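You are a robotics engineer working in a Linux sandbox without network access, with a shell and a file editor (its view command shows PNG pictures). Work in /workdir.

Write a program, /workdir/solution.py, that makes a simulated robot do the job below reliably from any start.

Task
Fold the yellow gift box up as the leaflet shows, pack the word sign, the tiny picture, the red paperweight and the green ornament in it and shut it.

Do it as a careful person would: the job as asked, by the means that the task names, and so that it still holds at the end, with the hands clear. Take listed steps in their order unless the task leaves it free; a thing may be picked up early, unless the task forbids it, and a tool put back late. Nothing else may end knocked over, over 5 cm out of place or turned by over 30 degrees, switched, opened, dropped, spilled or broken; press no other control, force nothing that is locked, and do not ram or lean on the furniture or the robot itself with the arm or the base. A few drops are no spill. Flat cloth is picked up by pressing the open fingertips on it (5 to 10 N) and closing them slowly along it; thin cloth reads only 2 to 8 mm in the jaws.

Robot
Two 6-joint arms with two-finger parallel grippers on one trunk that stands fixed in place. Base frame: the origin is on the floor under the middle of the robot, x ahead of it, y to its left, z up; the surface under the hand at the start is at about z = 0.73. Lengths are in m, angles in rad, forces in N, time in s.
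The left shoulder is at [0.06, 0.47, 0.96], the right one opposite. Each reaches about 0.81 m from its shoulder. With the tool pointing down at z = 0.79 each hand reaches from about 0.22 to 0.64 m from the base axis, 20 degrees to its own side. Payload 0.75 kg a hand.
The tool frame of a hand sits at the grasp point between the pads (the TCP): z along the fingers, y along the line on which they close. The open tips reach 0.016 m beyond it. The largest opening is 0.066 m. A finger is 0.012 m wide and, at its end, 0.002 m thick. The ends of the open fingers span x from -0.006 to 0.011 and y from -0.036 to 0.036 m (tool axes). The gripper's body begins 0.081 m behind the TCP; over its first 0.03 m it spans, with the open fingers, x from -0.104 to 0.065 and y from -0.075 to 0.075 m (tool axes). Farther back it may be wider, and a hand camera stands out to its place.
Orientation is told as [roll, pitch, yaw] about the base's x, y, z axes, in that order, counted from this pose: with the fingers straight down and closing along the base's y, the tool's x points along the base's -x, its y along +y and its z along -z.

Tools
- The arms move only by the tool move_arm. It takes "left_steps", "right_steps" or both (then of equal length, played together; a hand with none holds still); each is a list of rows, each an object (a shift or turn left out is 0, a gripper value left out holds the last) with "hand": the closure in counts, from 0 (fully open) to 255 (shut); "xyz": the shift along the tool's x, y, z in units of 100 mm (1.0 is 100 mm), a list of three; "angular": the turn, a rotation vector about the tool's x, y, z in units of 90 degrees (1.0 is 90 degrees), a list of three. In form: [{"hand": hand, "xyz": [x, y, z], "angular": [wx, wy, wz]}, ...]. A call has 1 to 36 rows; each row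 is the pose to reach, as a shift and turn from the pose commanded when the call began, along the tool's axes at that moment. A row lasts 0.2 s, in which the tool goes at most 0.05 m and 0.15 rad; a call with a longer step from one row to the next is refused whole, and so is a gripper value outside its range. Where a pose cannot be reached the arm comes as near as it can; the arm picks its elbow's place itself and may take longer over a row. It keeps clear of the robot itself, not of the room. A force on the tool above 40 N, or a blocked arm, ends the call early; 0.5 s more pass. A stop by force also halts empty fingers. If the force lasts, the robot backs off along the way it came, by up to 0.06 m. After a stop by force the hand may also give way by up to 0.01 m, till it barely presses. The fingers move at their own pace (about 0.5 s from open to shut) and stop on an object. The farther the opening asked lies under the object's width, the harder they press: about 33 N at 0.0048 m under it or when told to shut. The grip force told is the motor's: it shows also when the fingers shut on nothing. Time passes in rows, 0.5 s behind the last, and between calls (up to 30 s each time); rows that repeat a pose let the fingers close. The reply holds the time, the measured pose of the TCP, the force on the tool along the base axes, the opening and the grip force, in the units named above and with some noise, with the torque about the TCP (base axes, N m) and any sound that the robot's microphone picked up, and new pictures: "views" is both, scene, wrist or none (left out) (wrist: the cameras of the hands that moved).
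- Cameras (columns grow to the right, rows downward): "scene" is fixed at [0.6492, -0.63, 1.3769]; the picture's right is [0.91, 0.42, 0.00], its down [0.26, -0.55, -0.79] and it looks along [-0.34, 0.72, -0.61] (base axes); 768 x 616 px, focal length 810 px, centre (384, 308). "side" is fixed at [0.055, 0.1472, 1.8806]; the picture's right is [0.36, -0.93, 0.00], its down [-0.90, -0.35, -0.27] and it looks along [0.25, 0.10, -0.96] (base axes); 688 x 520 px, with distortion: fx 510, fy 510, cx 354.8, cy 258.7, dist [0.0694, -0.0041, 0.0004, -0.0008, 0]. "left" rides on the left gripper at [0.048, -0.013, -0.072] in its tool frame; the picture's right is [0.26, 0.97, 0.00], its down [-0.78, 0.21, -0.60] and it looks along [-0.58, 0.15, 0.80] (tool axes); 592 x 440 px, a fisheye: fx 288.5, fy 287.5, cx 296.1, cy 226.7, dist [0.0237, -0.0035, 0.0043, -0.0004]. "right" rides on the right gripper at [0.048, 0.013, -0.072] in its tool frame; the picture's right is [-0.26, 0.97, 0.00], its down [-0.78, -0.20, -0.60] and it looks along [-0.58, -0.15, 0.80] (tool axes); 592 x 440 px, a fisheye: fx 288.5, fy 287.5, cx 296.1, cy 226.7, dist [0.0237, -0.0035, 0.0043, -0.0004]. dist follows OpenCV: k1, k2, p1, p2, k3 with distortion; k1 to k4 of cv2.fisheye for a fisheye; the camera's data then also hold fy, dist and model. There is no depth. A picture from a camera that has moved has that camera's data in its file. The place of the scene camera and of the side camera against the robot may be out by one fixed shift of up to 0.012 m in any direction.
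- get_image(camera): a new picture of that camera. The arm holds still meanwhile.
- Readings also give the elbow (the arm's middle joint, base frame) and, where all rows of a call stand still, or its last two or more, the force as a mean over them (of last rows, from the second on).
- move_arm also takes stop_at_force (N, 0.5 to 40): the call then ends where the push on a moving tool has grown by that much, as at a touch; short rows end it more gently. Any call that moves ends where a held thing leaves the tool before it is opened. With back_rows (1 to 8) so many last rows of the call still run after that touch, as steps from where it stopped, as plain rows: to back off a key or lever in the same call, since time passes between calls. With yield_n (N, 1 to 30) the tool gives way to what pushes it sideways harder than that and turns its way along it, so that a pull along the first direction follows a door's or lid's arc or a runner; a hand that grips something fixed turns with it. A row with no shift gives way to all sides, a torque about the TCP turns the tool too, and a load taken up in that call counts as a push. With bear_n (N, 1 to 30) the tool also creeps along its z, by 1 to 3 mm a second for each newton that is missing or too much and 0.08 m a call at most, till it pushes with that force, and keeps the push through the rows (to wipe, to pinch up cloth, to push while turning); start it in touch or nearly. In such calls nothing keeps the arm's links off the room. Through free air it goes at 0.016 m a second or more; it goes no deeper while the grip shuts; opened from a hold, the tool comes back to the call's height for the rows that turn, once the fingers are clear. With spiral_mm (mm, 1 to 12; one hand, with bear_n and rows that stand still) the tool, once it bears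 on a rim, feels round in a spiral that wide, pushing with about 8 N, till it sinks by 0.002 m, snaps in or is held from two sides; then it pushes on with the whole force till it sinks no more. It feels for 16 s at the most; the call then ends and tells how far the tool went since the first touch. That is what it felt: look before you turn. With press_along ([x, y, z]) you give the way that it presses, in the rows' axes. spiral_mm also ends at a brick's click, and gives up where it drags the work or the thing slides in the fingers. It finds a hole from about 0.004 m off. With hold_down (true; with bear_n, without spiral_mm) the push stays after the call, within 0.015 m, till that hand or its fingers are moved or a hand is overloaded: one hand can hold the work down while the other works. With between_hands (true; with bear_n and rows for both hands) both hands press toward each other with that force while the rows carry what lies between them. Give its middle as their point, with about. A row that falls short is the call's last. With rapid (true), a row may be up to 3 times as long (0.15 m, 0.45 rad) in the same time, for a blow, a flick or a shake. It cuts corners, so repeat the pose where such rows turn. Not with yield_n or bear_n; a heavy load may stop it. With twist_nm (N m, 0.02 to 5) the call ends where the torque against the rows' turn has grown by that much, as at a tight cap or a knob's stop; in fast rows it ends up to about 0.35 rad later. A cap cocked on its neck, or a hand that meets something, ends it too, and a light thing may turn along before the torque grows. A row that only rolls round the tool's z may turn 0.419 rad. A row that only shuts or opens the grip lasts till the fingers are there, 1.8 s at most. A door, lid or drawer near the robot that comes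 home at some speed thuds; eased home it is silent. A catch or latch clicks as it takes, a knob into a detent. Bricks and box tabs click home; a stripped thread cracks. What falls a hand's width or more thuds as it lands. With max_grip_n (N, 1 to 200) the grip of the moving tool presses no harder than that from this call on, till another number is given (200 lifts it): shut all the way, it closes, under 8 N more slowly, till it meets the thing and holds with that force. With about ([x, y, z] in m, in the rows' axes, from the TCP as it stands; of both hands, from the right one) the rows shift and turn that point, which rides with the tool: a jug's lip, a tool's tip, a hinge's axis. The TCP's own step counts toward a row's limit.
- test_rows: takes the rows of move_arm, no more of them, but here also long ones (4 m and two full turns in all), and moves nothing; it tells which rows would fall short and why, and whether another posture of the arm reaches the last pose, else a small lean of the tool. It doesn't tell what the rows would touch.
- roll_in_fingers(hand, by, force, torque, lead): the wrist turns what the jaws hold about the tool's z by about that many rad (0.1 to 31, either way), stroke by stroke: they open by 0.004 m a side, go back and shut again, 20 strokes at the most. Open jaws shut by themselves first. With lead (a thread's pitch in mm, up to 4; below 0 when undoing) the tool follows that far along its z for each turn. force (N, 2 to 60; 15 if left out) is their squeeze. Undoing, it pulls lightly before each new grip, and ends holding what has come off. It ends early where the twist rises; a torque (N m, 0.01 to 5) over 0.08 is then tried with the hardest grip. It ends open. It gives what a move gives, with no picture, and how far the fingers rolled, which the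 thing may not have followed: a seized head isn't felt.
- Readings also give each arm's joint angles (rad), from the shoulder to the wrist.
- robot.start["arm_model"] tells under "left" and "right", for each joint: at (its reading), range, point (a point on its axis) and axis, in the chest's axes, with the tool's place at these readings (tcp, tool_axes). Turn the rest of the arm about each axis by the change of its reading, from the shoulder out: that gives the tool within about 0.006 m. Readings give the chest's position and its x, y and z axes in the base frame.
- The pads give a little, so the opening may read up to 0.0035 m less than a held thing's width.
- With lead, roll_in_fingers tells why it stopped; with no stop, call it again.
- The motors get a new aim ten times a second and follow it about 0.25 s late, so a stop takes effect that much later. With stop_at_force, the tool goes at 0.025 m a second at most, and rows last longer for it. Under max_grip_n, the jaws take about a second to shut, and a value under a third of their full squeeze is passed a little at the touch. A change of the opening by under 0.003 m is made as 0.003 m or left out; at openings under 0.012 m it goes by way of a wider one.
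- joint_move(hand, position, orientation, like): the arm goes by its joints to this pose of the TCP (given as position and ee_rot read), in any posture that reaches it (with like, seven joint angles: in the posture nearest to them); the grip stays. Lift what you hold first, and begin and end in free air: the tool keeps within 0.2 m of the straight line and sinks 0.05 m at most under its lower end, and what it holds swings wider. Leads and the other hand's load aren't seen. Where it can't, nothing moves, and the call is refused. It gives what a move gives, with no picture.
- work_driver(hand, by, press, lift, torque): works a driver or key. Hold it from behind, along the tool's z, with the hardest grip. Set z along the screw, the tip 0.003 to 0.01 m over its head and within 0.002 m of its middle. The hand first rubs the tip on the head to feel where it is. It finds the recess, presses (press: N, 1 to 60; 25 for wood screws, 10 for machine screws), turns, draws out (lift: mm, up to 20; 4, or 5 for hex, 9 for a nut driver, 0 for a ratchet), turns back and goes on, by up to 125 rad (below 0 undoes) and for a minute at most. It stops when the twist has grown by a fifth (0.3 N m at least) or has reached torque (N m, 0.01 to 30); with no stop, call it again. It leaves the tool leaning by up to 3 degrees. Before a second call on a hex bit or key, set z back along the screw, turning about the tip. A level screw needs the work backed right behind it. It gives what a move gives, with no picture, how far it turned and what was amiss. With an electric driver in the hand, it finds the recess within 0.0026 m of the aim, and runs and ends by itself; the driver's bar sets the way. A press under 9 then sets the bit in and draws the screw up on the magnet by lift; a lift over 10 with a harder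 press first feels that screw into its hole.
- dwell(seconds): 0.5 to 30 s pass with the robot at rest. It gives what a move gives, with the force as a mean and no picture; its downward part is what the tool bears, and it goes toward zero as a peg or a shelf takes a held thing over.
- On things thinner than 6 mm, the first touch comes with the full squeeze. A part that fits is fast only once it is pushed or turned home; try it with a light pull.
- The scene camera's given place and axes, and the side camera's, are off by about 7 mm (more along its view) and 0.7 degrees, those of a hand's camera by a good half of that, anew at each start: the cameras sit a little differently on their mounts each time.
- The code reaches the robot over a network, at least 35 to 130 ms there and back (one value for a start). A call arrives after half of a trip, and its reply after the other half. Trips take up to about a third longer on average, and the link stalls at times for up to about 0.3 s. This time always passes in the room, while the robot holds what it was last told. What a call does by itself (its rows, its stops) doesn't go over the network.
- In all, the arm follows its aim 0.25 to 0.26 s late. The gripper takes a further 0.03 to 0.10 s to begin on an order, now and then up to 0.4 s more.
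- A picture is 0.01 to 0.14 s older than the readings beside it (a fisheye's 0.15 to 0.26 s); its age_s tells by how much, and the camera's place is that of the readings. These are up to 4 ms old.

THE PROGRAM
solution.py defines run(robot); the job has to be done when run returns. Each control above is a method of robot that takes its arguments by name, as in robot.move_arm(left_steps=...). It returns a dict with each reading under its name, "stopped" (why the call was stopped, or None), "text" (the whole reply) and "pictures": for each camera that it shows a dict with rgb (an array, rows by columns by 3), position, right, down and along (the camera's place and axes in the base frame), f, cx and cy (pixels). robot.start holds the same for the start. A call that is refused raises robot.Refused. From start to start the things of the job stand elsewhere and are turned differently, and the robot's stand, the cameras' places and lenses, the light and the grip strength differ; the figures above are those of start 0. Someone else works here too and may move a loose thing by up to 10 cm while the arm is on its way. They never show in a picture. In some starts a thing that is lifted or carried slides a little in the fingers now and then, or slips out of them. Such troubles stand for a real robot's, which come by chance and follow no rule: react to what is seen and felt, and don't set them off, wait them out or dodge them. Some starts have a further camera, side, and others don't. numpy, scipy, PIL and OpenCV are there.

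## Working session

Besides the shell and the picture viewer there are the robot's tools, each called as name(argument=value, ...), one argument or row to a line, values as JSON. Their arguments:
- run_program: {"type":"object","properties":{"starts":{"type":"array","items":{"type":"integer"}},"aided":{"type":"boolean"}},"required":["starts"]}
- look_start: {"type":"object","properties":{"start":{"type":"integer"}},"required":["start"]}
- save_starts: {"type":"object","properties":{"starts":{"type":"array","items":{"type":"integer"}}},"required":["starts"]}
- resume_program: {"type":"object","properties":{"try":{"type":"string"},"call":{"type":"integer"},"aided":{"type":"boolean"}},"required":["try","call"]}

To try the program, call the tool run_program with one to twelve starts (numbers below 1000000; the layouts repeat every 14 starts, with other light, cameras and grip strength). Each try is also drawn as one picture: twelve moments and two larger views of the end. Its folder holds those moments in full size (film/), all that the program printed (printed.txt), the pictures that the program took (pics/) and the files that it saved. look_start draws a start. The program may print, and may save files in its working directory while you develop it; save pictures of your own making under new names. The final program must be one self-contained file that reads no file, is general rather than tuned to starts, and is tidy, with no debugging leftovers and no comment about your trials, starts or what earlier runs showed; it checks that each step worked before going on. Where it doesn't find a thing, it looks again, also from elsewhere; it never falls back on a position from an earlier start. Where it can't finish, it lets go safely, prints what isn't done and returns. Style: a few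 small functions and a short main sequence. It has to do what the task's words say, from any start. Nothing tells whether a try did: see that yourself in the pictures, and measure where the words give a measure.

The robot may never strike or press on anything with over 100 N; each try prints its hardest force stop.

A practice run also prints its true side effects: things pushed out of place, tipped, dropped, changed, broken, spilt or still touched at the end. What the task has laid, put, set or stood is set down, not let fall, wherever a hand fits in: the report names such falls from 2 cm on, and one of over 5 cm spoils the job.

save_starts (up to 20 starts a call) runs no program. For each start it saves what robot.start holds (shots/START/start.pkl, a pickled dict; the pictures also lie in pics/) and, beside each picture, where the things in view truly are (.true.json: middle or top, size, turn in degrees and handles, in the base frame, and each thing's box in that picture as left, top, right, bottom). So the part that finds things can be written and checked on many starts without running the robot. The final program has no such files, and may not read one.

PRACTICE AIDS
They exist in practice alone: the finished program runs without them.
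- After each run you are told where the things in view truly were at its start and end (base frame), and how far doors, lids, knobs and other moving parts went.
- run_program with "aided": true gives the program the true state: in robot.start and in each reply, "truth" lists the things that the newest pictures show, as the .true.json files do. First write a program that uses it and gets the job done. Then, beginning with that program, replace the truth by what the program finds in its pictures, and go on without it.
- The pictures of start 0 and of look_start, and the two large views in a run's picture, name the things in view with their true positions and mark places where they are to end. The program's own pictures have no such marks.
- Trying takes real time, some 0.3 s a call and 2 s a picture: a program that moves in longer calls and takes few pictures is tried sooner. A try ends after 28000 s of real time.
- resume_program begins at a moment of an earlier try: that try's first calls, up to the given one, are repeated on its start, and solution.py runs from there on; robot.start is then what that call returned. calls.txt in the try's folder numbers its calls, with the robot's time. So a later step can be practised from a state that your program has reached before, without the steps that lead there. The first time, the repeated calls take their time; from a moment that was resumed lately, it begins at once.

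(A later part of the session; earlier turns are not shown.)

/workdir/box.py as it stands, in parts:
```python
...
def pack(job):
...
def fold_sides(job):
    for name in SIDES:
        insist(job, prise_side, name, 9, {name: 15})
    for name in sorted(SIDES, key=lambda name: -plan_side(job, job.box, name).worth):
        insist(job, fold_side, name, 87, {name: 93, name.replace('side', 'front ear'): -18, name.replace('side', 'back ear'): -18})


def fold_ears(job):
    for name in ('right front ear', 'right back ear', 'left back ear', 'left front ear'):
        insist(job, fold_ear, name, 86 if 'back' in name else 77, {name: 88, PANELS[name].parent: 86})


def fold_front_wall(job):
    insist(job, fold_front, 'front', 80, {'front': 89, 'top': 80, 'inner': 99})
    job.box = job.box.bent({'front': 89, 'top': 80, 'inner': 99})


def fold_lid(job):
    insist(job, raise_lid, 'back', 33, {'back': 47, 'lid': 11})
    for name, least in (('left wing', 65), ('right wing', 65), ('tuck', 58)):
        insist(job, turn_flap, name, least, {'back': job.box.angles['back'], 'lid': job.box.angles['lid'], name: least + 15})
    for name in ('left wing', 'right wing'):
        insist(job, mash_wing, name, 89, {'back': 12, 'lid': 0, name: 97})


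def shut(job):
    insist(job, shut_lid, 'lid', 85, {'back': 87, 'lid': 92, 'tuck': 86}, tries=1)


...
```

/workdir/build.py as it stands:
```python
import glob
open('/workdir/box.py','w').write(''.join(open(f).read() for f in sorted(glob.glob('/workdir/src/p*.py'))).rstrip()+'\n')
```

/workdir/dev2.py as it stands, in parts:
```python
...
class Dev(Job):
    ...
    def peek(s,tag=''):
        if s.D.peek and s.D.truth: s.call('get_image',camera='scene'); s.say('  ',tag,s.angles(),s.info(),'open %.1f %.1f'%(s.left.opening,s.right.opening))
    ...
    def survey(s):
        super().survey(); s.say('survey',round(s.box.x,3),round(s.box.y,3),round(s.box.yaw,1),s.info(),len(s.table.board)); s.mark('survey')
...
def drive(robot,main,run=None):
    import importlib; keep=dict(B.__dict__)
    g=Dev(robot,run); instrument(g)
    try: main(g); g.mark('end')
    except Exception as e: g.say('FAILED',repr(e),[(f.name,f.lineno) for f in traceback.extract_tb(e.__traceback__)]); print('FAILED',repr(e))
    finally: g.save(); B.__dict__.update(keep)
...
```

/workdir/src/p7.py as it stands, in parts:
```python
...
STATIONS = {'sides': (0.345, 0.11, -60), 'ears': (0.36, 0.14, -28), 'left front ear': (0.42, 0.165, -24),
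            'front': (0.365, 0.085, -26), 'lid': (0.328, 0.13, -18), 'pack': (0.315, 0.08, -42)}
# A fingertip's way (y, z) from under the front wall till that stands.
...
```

```bash
cd /workdir && cat src/p8.py; cat dev2.py; cat t9.py
```

```text
# ---------------------------------------------------------------- folding the lid

def front_pinches(job, box, moves=(np.eye(4),)):
    return lambda arm: pinches(job, box, arm, [('front', x, -92) for x in (30, 0, 55)], moves)


def secure(job, planner, station):
    """Holds the box by its front wall at a station and looks again. Gives the other arm and what was chosen for it."""
    found = settle(job, planner, STATIONS[station])
    job.pinch(found.hold)
    job.weigh_down(12)
    job.observe({name: job.box.angles[name] for name in ('back', 'lid')})
    return found.arm, found.choice


def raise_stroke(box, R):
    arc = [(-125, 135, 2), (-98, 135, 2)] + [(-98 + a / 12, 135 - a / 10, a) for a in range(9, 109, 9)]
    return [box.tool((x, 70.6 + r * cos(a), r * sin(a)), R, toe(R)) for x, r, a in arc]


def plan_raise(job, box):
    options = []
    for swing, tilt, spin in product((-30, -50, -70), (45, 35), (0, 180)):
        R = lean(turn(Z, swing) @ X, tilt) @ turn(Z, spin)
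        poses = raise_stroke(box, R)
        options.append((abs(swing + 30) / 10 + (45 - tilt) / 3 + spin / 90, R, poses[::3] + poses[-1:], 0))
    return plan(job, options, front_pinches(job, box, [np.eye(4), box.tipped(-72, 17)]))


def raise_lid(job, name, tried):
    """Tips the box to get a finger under the lid, and swings the lid and the back wall up."""
    _, arm, R, hold = settle(job, lambda box: plan_raise(job, box), STATIONS['lid'])
    poses = raise_stroke(job.box, R)
    job.pinch(hold)
    job.go(hold.arm, job.box.tipped(-72, 17) @ hold.pose, step=5, free=False)
    job.descend(arm, poses[0], 0, slanting=True)
    job.go(arm, *poses[:2], step=5, free=False)
    job.go(hold.arm, hold.pose, step=5, free=False)
    job.weigh_down(12)
    job.go(arm, *poses[2:], free=False)
    job.wait(10)
    job.go(arm, *poses[-2:-7:-1], rest=0)
    job.go(arm, backed(poses[-6], 80))
    job.let_go()


def flap_stroke(box, name, cant, flip, lower):
    """The poses that turn a pinched flap of the lid over, while the lid is lowered by some degrees."""
    s = side_of(name)
    spot, into = ((103 * s, 210), (-s * sin(cant), -cos(cant), 0)) if s else ((0, 257), (sin(cant), -cos(cant), 0))
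    return [astride(box.bent({name: a, 'back': box.angles['back'] - lower * min(a, 60) / 60}), name, spot, into, flip)
            for a in np.linspace(box.angles[name], 145 if s else 122, 16)]


def plan_flap(job, box, name):
    options, cants = [], (0, 20, -20, 35) if name == 'tuck' else (30, 25, 35, 20, 45)
    for choice in product(cants, (1, -1), (0, -15, 15, 30)):
        poses = flap_stroke(box, name, *choice)
        options.append((abs(choice[0] - cants[0]) / 5 + abs(choice[2]) / 5, choice, [backed(poses[0], 60)] + poses[::3], 20))
    return plan(job, options, front_pinches(job, box))


def turn_flap(job, name, tried):
    arm, choice = secure(job, lambda box: plan_flap(job, box, name), 'lid')
    poses = flap_stroke(job.box, name, *choice)
    job.clamp(arm, poses[0], OPEN)
    job.go(arm, *poses[1:], free=False)
    job.wait(10)
    job.go(arm, *poses[-2:8:-1], free=False)
    job.let_go()


def mash_stroke(box, name, R, last=157):
    """The poses and forces that press the lid down by a standing wing's edge and then fold that wing far over."""
    flap, first, poses, forces = Flap(name, 190), box.angles[name], [], []
    steps = [(1, first, 25, 0), (1, first, 8, 0)] + [(share, first, 0, 1) for share in np.linspace(1, 0, 5)] + [(0, first, 0, 4)]
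    steps += [(0, a, 0, np.interp(a, (100, 125, 160), (8, 3, 0))) for a in np.linspace(first, last, 13)]
    for share, a, lift, press in steps:
        slope = max(148 - a, 0)
        radius = flap.length - 9 * cos(slope)
        tip = flap.under(a, radius) - flap.out(a + 90) * 9 * sin(slope) + Z * lift
        poses.append(box.tool(apply(folded({crease: share * box.angles[crease] for crease in ('back', 'lid')})['lid'], tip), R, toe(R)))
        forces.append(box.way(flap.out(a + 90) * min(150, 5 * (a - first)) / radius - flap.out(a) * press))
    return poses, forces


def plan_mash(job, box, name):
    options = []
    for tilt, swing, spin in product((38, 30), (0, 30, -30), (0, 90, -90, 180)):
        R = lean(turn(Z, swing) @ PANELS[name].way, tilt) @ turn(Z, spin)
        options.append((abs(tilt - 38) / 4 + abs(swing) / 8, R, mash_stroke(box, name, R)[0][::4], 0))
    return plan(job, options, front_pinches(job, box))


def mash_wing(job, name, tried):
    """Sharpens a wing's crease against the table, so that the wing clears the side wall."""
    arm, R = secure(job, lambda box: plan_mash(job, box, name), 'lid')
    poses, forces = mash_stroke(job.box, name, R, min(157 + 4 * tried, 168))
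    job.descend(arm, poses[0], 0)
    job.bear(arm, poses, forces, toe(R))
    job.wait(10)
    job.go(arm, *poses[-3:7:-2], moved(poses[8], Z * 90), step=10)
    job.let_go()


# ---------------------------------------------------------------- packing

def gripping(place, spin, pitch, roll, opening):
    """The tool's pose for a gift that stands at a place."""
    height = place.floor + 8 + max(0, opening / 2 * abs(sin(roll)) - 2)
    return place.tool((0, 0, height), turn(Z, spin) @ turn(X, roll) @ turn(Y, pitch) @ DOWN, TIP - Z * 5)


def plan_pack(job, name):
    """The arm, its poses for taking a gift and for setting it down, and the gift's place in the box."""
    gift, box, best = GIFTS[name], job.box, (0,)
    slot = Place(*box.point((*gift.slot, 0))[:2], box.yaw, CARD)
    things = cloud(box.standing(), *job.table.tall, *[place.solid(GIFTS[other]) for other, place in job.gifts.items() if other != name])

    def grips(arm, place, pitch, rolls, opening):
        for spin, roll in product(range(0, 360, max(gift.symmetry, 30)), rolls):
            T = gripping(place, spin, pitch, roll, opening)
            hulls, room = arm.sweep([T, moved(T, Z * 60)], opening)
            yield room if room < 0 else min(room, 20, 3 * distance(things, hulls)) - abs(roll) / 3, T

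    for arm, pitch in product(job.arms, (0, 10, -10, 20, -20, 30, -30)):
        take, put = (max(options, key=lambda option: option[0]) for options in (
            grips(arm, job.gifts[name], pitch, (0, 8, -8, 16, -16, 23, -23, 30, -30), min(gift.width + 22, OPEN)),
            grips(arm, slot, pitch, (0, 6, -6, 12, -12), gift.width + 7)))
        worth = min(take[0], put[0]) + (take[0] + put[0]) / 10 - abs(pitch) / 8
        if worth > best[0]:
            best = worth, arm, take[1], put[1], slot
    if not best[0]:
        raise Trouble('no hand can take the %s to the box' % name)
    return best[1:]


def find_gift(job, name, near):
    """Looks for a gift around a place; if it is not there, more widely and from elsewhere."""
    gift, arm = GIFTS[name], job.right
    for reach, way in zip((40, 130, 130, 220, 220), ((0.15, 20, 0, 0), (0.22, 15, 0, 0), (0.18, 25, 35, 0), (0.3, 10, -25, 0), (0.3, 20, 25, 0))):
        place = spot_gift(job.look(arm, near.point((0, 0, 20)), *way), gift, near, reach)
        if reach > 40 and place.score > 0.3:
            place = spot_gift(job.look(arm, place.point((0, 0, 20)), 0.15, *way[1:]), gift, place, 40)
        if place.score > 0.42:
            job.gifts[name] = place
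            return
    raise Trouble('the %s is not to be seen' % name)


def is_packed(job, name):
    """Whether a gift stands in the box, clear of where the lid's flaps come."""
    points = job.box.local(job.gifts[name].solid(GIFTS[name]))
    return (np.abs(points[:, :2] - (0, 3)) < (71, 59)).all()


def move_gift(job, name):
    """Takes a gift, after a last look from just above it, and sets it down in the box."""
    gift, place = GIFTS[name], job.gifts[name]
    arm, take, put, slot = plan_pack(job, name)
    job.park(job.other(arm))
    job.fly(arm, moved(take, Z * 65), gift.width + 22, rest=2)
    seen = spot_gift(job.snap(arm), gift, place, 20)
    if seen.score < 0.25 or gap(seen.T, place.T)[0] > 0.008:
        return
    job.go(arm, moved(take, Z * 20), moved(take, Z * 5), step=10)
    job.go(arm, take, step=3)
    job.go(arm, take, grip=0, rest=3, free=False)
    high, job.slipped = [moved(T, Z * (52 - foot.floor)) for T, foot in ((take, place), (put, slot))], False
    try:
        route = [arm.chain(q)[0] for q in np.linspace(*map(arm.joints, high), 9)]
        for T in [moved(T, Z * 1000 * (height - T[2, 3])) for T, height in zip(route, np.linspace(*high, 9)[:, 2, 3])]:
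            if job.slipped or arm.opening < gift.width / 2:
                return
            job.go(arm, T, step=20, rest=0, free=False)
            job.gifts[name] = Place(*T[:2, 3])
        job.go(arm, moved(put, Z * 20))
        job.go(arm, moved(put, Z), step=5)
        job.gifts[name] = slot
    finally:
        job.go(arm, moved(arm.pose, -Z), grip=gift.width + 9, rest=2, free=False)
        job.rise(arm, 80)


def pack(job):
    settle(job, lambda box: Plan(20, None, None, None), STATIONS['pack'])
    for name in GIFTS:
        find_gift(job, name, Place(*job.table.board.mean(0)[:2]))
    for name in list(GIFTS) * 2:
        for tried in range(6):
            find_gift(job, name, job.gifts[name])
            if is_packed(job, name):
                break
            if tried == 5:
                raise Trouble('the %s is not in the box' % name)
            move_gift(job, name)
    job.around = job.table.tall
    job.let_go()
    job.observe()


# ---------------------------------------------------------------- shutting

# The stages of tucking in: the lid's angle ajar, the opening, the tilt, the press, and the share of the push that is kept.
TUCK = ([(19, opening, 7, 1, 1) for opening in (58, 53, 48, 44, 41, 38, 38)] + [(ajar, 38, 26 - ajar, 2, 1) for ajar in (16, 13, 11, 9, 9)]
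        + [(9, 42, 15, 4, 0.6), (9, 47, 13.5, 4, 0.3), (9, 54, 12, 4, 0), (9, 62, 10, 4, 0)])


def swing_strokes(box, R):
    """The poses that get a fingertip under the lid's left edge, swing the lid up and over, and bring it half down."""
    def on_lid(back, lid, x, off):
        return apply(folded({'back': back, 'lid': lid})['lid'], (x, 215, -off))

    back, lid = box.angles['back'], max(box.angles['lid'], -5)
    under = [on_lid(back, lid, x, 0) * (1, 1, 0) + Z * 3 for x in (-110, -68)]
    over = [on_lid(a, min(lid, 0), -68, np.interp(a, (20, 90), (14, 8))) for a in np.linspace(back + 10, 90, 8)]
    over += [on_lid(88, a, x, 0) for a, x in ((5, -55), (13, -42), (21, -35), (29, -35), (35, -35))]
    down = [(*over[-1][:2], z) for z in np.linspace(over[-1][2] - 5, 76, 7)]
    return [[box.tool(tip, R, toe(R)) for tip in part] for part in (under, over, down)]


def plan_swing(job, box):
    options = []
    for swing, tilt, spin in product((-20, -40, 0), (45, 35), (0, 180)):
        R = lean(turn(Z, swing) @ X, tilt) @ turn(Z, spin)
        options.append((abs(swing + 20) / 10 + (45 - tilt) / 3 + spin / 90, R, sum(swing_strokes(box, R), [])[::-2], 0))
    found = plan(job, options, lambda arm: [hold for hold in pinches(job, box, arm, [('front', 52, -97)])
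                                            if -0.7 < box.way(X) @ hold.pose[:3, 2] < -0.5])
    return found._replace(worth=min(found.worth, plan_tuck(job, box).worth))


def swing_lid(job):
    """Swings the lid over. The hand at the front wall leaves before the lid reaches it; the other one stays on the lid."""
    arm, R = secure(job, lambda box: plan_swing(job, box), 'pack')
    box, (_, holder, grip, _, _), (under, over, down) = job.box, job.hold, swing_strokes(job.box, R)
    job.descend(arm, under[0], 0)
    job.go(arm, *under, step=6, free=False)
    job.go(arm, *over[:8], free=False, rest=0)
    job.go(arm, *over[8:], step=8, free=False)
    job.wait(10)
    job.go(holder, grip, step=3, free=False)
    job.go(holder, grip, grip=20, rest=3, free=False)
    job.go(holder, backed(grip, 20), moved(backed(grip, 40), box.way(X * 60 + Z * 30)))
    job.go(arm, *down, step=8, free=False)
    job.box, job.hold = box.bent({'back': 89, 'lid': 62}), None


def straddle(box, x, cant, ajar, opening, tilt):
    """The tool's pose with one fingertip on the lid, which is some degrees ajar, and the other one before its tuck."""
    R = lean(Y, tilt, X) @ turn(Y, cant)
    return box.tool((x, 70.6 - 94 * cos(ajar), 43.5 + 94 * sin(ajar)), R, fingertip(R, Y, opening))


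def plan_tuck(job, box):
    def props(arm):
        for tilt, swing, spin in product((35, 45), (0, 30, 50), (0, 180)):
            R = lean(turn(Z, swing) @ -Y, tilt) @ turn(Z, spin)
            T = box.tool((30, 77, 28), R, toe(R))
            hulls, room = arm.sweep([T, moved(T, box.way(Y * 15 + Z * 75))], 0)
            if room > 3 and arm is job.left:
                yield Hold(min(room, 25) - swing / 10 - (tilt - 35) / 5, arm, T, toe(R), hulls[0])

    stages = (19, OPEN, 7), (19, 38, 7), (9, 38, 17), (0, 62, 10)
    return plan(job, [(abs(x - 35) / 15 + abs(cant - 15) / 5, (x, cant), [straddle(box, x, cant, *stage) for stage in stages], OPEN)
                      for x, cant in product((35, 20), (0, 10, 20))], props)


def tuck_in(job):
    """One finger lowers the lid and the other one bends the tuck back past the front wall, while the back wall is propped."""
    _, arm, choice, (_, other, prop, tip, _) = plan_tuck(job, job.box)
    job.fly(arm, moved(straddle(job.box, *choice, 19, OPEN, 7), Z * 75), OPEN, rest=2)
    before, box = job.box, track(job.box, [job.snap(arm)], ['lid'])
    job.box, prop, top = box, box.T @ inv(before.T) @ prop, straddle(box, *choice, 19, OPEN, 7)
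    job.go(arm, moved(top, Z * 30))
    job.go(arm, top, step=5, free=False)
    job.rise(other)
    behind = moved(prop, box.way(Y * 15))
    job.descend(other, behind, 0)
    job.go(other, behind, prop, step=5, free=False)
    push, stay = Strut(arm, TIP, box.way(Y)), Strut(other, tip, box.way(-Y))
    for ajar, arm.grip, tilt, press, share in TUCK:
        push.force, stay.force = push.force * share, stay.force * share
        job.play({arm: push.orders(straddle(box, *choice, ajar, arm.grip, tilt), -Z * press), other: stay.orders(prop)})
        push.learn()
        stay.learn()
    poses = [straddle(box, *choice, ajar, 62, 10) for ajar in (7, 5, 3, 1, 0, 0, 0)]
    job.bear(arm, poses, [-Z * f for f in (4, 5, 6, 8, 10, 12, 12)], fingertip(top[:3, :3], box.way(Y), 62))
    job.wait(15)
    job.go(other, behind, step=8, free=False)
    job.rise(other)
    job.park(other)
    job.rise(arm)


def shut_lid(job, name, tried):
    swing_lid(job)
    tuck_in(job)
    job.let_go()
    job.wait(20)


"""Development wrapper: logs estimates against the truth, saves state for resuming."""
import pickle, copy, traceback, time, sys, os
import box as B
from box import *
np.set_printoptions(precision=3,suppress=True,linewidth=200)
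TRUE={'front':'front wall','top':'wall top','inner':'inner wall','back':'back wall','lid':'lid','tuck':'lid flap','left wing':'left lid wing','right wing':'right lid wing'}
def short(n): return {'lid':'LID','tuck':'TK','front':'FW','back':'BW','top':'WT','inner':'IW'}.get(n) or ''.join(w[0] for w in n.split()).upper()
class Dev(Job):
    def __init__(s,robot,run=None):
        super().__init__(robot); s.D=D=type('D',(),{})(); D.log=[]; D.truth={}; D.pics=[]; D.n=0; D.time=robot.start['time']; D.out=open('log.txt','w'); D.reply=robot.start; D.t0=time.time(); D.peek=True; D.spent=[0,0]
        if run:
            L=pickle.load(open('/workdir/runs/%s/log.pkl'%run,'rb')); t=robot.start['time']
            k=max(i for i in range(len(L)) if abs(L[i]['time']-t)<=min(abs(l['time']-t) for l in L)+1e-6); D.log=L[:k+1]
            s.__dict__.update(pickle.loads(L[k]['state'])); s.table,s.around=[l for l in D.log if l.get('table')][-1]['table']; D.truth=L[k]['truth']; D.n=L[k]['n']; s.say('restored',k,L[k]['time'],t,L[k].get('tag'))
        else: s.note(robot.start)
    def say(s,*a): print(*a,file=s.D.out,flush=True)
    def state(s): return pickle.dumps({k:v for k,v in s.__dict__.items() if k not in('robot','D','table','around')})
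    def note(s,r):
        D=s.D; D.time=r.get('time',D.time)
        for t in r.get('truth',[]): D.truth[t['name'].replace('yellow gift box ','')]=t
    def mark(s,tag,quiet=False):
        D=s.D; D.log.append(dict(time=D.time,n=D.n,state=s.state(),truth=dict(D.truth),tag=tag,table=(s.table,s.around) if s.table and not any(l.get('table') and l['table'][0] is s.table for l in D.log) else None))
        if not quiet: s.say('== %s: call %d, %.0f s, real %.0f (moves %.0f pics %.0f)'%(tag,D.n,D.time,time.time()-D.t0,*D.spent))
    def call(s,control,**kw):
        D=s.D; t=time.time(); r=super().call(control,**kw); D.spent[control=='get_image']+=time.time()-t; D.n+=1; s.note(r)
        if control=='get_image':
            for cam,p in r['pictures'].items(): D.pics.append(dict(n=D.n,cam=cam,picture={**p,'rgb':cv2.imencode('.png',p['rgb'])[1]},state=s.state(),truth=dict(D.truth)))
        else:
            D.reply=r; extra=[l for l in r['text'].split('\n') if not l.strip().startswith(('left_','right_','time','chest','left joints','right joints','stops so far','hardest press'))]
            if extra: s.say('   >> call %d'%D.n,' | '.join(extra)[:200])
        return r
    def play(s,orders,**kw):
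        N=max(map(len,orders.values())); m=1e9
        for i in list(range(0,N,3))+[N-1]:
            H=[np.vstack(a.hull((orders[a][min(i,len(orders[a])-1)]-a.load-a.sag if a in orders else a.q)+a.offset)) for a in s.arms]; m=min(m,distance(cloud(H[0]),H[1]))
        if m<10: s.say('   !! hands within %.0f mm at call %d'%(m,s.D.n))
        return super().play(orders,**kw)
    def true(s,n):
        t=s.D.truth.get(TRUE.get(n,n)) or s.D.truth.get(n+' wall'); return t['now'] if t and 'now' in t else np.nan
    def angles(s,names=NAMES[1:]): return ' '.join('%s%.0f'%(short(n),s.true(n)) for n in names if abs(s.true(n))>.5)
    def info(s):
        t=s.D.truth.get('yellow gift box'); return '(%.3f %.3f %.1f tilt %s)'%(*t['centre'][:2],t['yaw'],t['tilt']) if t else ''
    def peek(s,tag=''):
        if s.D.peek and s.D.truth: s.call('get_image',camera='scene'); s.say('  ',tag,s.angles(),s.info(),'open %.1f %.1f'%(s.left.opening,s.right.opening))
    def wait(s,seconds):
        super().wait(seconds)
        if seconds>10 or getattr(s.D,'peek_all',0): s.peek('held')
    def survey(s):
        super().survey(); s.say('survey',round(s.box.x,3),round(s.box.y,3),round(s.box.yaw,1),s.info(),len(s.table.board)); s.mark('survey')
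    def observe(s,expected={},*a,**k):
        n=len(s.D.pics); super().observe(expected,*a,**k); b=s.box
        s.say('  seen %.3f %.3f %.1f'%(b.x,b.y,b.yaw),s.info(),' '.join('%s %.0f/%.0f'%(short(k),b.angles[k],s.true(k)) for k in NAMES[1:] if k in expected or abs(b.angles[k]-s.true(k))>7),'views %d cert %.2f'%(len(s.D.pics)-n,B.last_cert),'call %d'%s.D.n); s.mark('seen',True)
    def save(s): pickle.dump(s.D.log,open('log.pkl','wb')); pickle.dump(s.D.pics,open('pics.pkl','wb'))
def traced(g,name,show=lambda r,a:''):
    f=getattr(B,name)
    def w(*a,**k):
        r=f(*a,**k); t=show(r,a)
        if t is not None: g.say('  %s'%name,t)
        return r
    setattr(B,name,w)
def stepped(g,name):
    f=getattr(B,name)
    def w(job,*a):
        g.mark('%s %s'%(name,a[0] if a and isinstance(a[0],str) else ''))
        try: return f(job,*a)
        except Trouble as t: g.say('  TROUBLE',t,[(x.name,x.lineno) for x in traceback.extract_tb(t.__traceback__)[1:4]]); raise
    setattr(B,name,w)
def brief(c):
    if isinstance(c,np.ndarray): return str(c[:,2].round(1))+'x%+.0f'%c[2,0] if c.shape==(3,3) else ''
    if isinstance(c,tuple): return ','.join(map(brief,c))
    if isinstance(c,Flap): return 'y%.0f'%c.crease[1]
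    return str(c) if isinstance(c,(int,float)) else ''
def tell(p,box):
    if not p.arm: return 'none'
    h=p.hold; return '%.0f %s %s hold %s %s'%(p.worth,p.arm.name,brief(p.choice),box.local(apply(h.pose,h.finger/1000))[:2].round(),(box.T[:3,:3].T@h.pose[:3,2]).round(1))
def instrument(g):
    import importlib
    cert=B.certainty
    def c(*a): B.last_cert=cert(*a); return B.last_cert
    B.certainty=c; B.print=lambda *a:(g.say('  PRINT',*a),print(*a))
    traced(g,'settle',lambda r,a:tell(r,g.box))
    for n in ('swivel','prise_side','mash_wing','move_gift','fold_side','fold_ear','fold_front','stand_front','latch_front','carry','raise_lid','turn_flap','mash_flap','pack_gift','shut_lid','swing_lid','tuck_in'):
        if hasattr(B,n): stepped(g,n)
def drive(robot,main,run=None):
    import importlib; keep=dict(B.__dict__)
    g=Dev(robot,run); instrument(g)
    try: main(g); g.mark('end')
    except Exception as e: g.say('FAILED',repr(e),[(f.name,f.lineno) for f in traceback.extract_tb(e.__traceback__)]); print('FAILED',repr(e))
    finally: g.save(); B.__dict__.update(keep)
class Stub:
    Refused=KeyError
    def __init__(s,n): s.start=pickle.load(open('/workdir/shots/%d/start.pkl'%n,'rb'))
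class Dry(Job):
    """Follows orders perfectly, to check plans offline."""
    def __init__(s,n):
        super().__init__(Stub(1)); s.box,s.table=pickle.load(open('/workdir/tables.pkl','rb'))[n]; s.around=s.table.tall+s.table.low; s.calls=0; s.heard='click'; s.near=60
        for a in s.arms: a.q=a.goal=a.joints(pose([0.3,-0.3*a.side,0.98],DOWN))
    def play(s,orders,**kw):
        N=max(map(len,orders.values()))
        for i in list(range(0,N,3))+[N-1]:
            H=[np.vstack(a.hull((orders[a][min(i,len(orders[a])-1)]-a.load-a.sag if a in orders else a.q)+a.offset)) for a in s.arms]; m=distance(cloud(H[0]),H[1]); s.near=min(s.near,m)
            if m<10: print('   !! hands %.0f'%m,[f.name for f in traceback.extract_stack()[-5:-1]])
        for a in orders: a.q=a.goal; a.opening=a.grip or getattr(s,'held',0)
        s.calls+=1
    def clamp(s,arm,T,opening=46): s.descend(arm,T,opening,slanting=True); s.go(arm,T,grip=0); arm.opening=3
    def wait(s,t): s.held=0
    def snap(s,arm): pass
    def observe(s,expected={}):
        free=[a for a in s.arms if not s.hold or a is not s.hold.arm]; spot=np.mean([PANELS[name].outline.mean(0) for name in expected or ['base']], 0) / 2
        for arm,way in zip(free*2,LOOKS[:2]):
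            try: s.look(arm,s.box.point((*spot,20)),*way)
            except Trouble as t: print('   look:',t)
            if len(free)>1: s.park(arm)
        s.box=s.box.bent(expected)
from dev2 import *
from multiprocessing import Pool
import io,contextlib
TG={}
def f(n):
    g=Dry(n); t=time.time(); o=io.StringIO(); keep=dict(B.__dict__)
    import json,glob
    for fn in sorted(glob.glob('shots/%d/pics/*.true.json'%n)):
        J=json.load(open(fn)); J=J if isinstance(J,list) else J.get('things',J)
        for x in J:
            if x['name'] in GIFTS: TG[x['name']]=Place(x['centre'][0]+.004,x['centre'][1]+.004,x['yaw'],BOARD,1)
    def find(job,name,near): job.gifts.setdefault(name,TG[name]); job.gifts[name].score=1; job.look(job.right,near.point((0,0,20)),.15,20,0,0)
    B.find_gift=find; B.spot_gift=lambda v,gift,p,r:p; B.track=lambda b,*a:b
    pp=B.plan_pack
    def plan_pack(job,name):
        r=pp(job,name); job.held=GIFTS[name].width; print(name.split()[1][:4],r[0].name[0],r[1][:3,2].round(1),(job.box.T[:3,:3].T@r[2][:3,:3])[:,1:].T.round(1).ravel(),end=';'); return r
    B.plan_pack=plan_pack
    g.say=lambda *a:print(*a,end=';'); 
    traced(g,'settle',lambda r,a:'%.3f %.3f %.0f %s'%(g.box.x,g.box.y,g.box.yaw,(tell(r,g.box).replace('array','').replace(' ','')[:int(os.environ.get('W',3))] if r.hold else ''))); traced(g,'carry',lambda r,a:''); traced(g,'swivel',lambda r,a:'')
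    with contextlib.redirect_stdout(o):
        try: exec(sys.argv[1],B.__dict__,dict(g=g))
        except Exception as e: print('FAILED',repr(e),[(f.name,f.lineno) for f in traceback.extract_tb(e.__traceback__)])
    B.__dict__.update(keep)
    return '%d: %s calls %d near %.0f t %.0f'%(n,o.getvalue().replace('  settle',''),g.calls,g.near,time.time()-t)
if __name__=='__main__':
    for r in Pool(2).map(f,eval(sys.argv[2])): print(r)
```

```bash
cd /workdir && sed -i "s/'front': (0.365, 0.085, -26)/'front': (0.358, 0.078, -22)/" src/p7.py && python3 build.py && time OMP_NUM_THREADS=1 python3 t9.py "fold_sides(g);fold_ears(g);fold_front_wall(g)" "[5,13]"
cat > solution.py <<'E'
import sys; sys.path.insert(0,'/workdir')
from dev2 import *
def main(g):
    g.survey(); B.fold_sides(g); B.fold_ears(g); B.fold_front_wall(g); B.fold_lid(g); B.pack(g); B.shut(g); g.peek('end')
def run(robot): drive(robot,main)
E
```

```text
5:  0.327 -0.025 -89 29l; 0.327 -0.025 -89 24r; 0.327 -0.025 -89 26l;  carry ; 0.345 0.110 -60 25r;  carry ; 0.360 0.140 -28 27r; 0.360 0.140 -28 27l; 0.360 0.140 -28 27l;  carry ; 0.420 0.165 -24 14r;  carry ; 0.358 0.078 -22 20r; calls 284 near 24 t 37
13:  0.364 0.205 -74 27l; 0.364 0.205 -74 26r; 0.364 0.205 -74 17r;  carry ; 0.345 0.110 -60 25l;  carry ; 0.360 0.140 -28 27r; 0.360 0.140 -28 27l; 0.360 0.140 -28 27l;  carry ; 0.420 0.165 -24 14r;  carry ; 0.358 0.078 -22 20r; calls 284 near 24 t 32
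real	0m37.868s
user	1m9.126s
sys	0m0.148s
```

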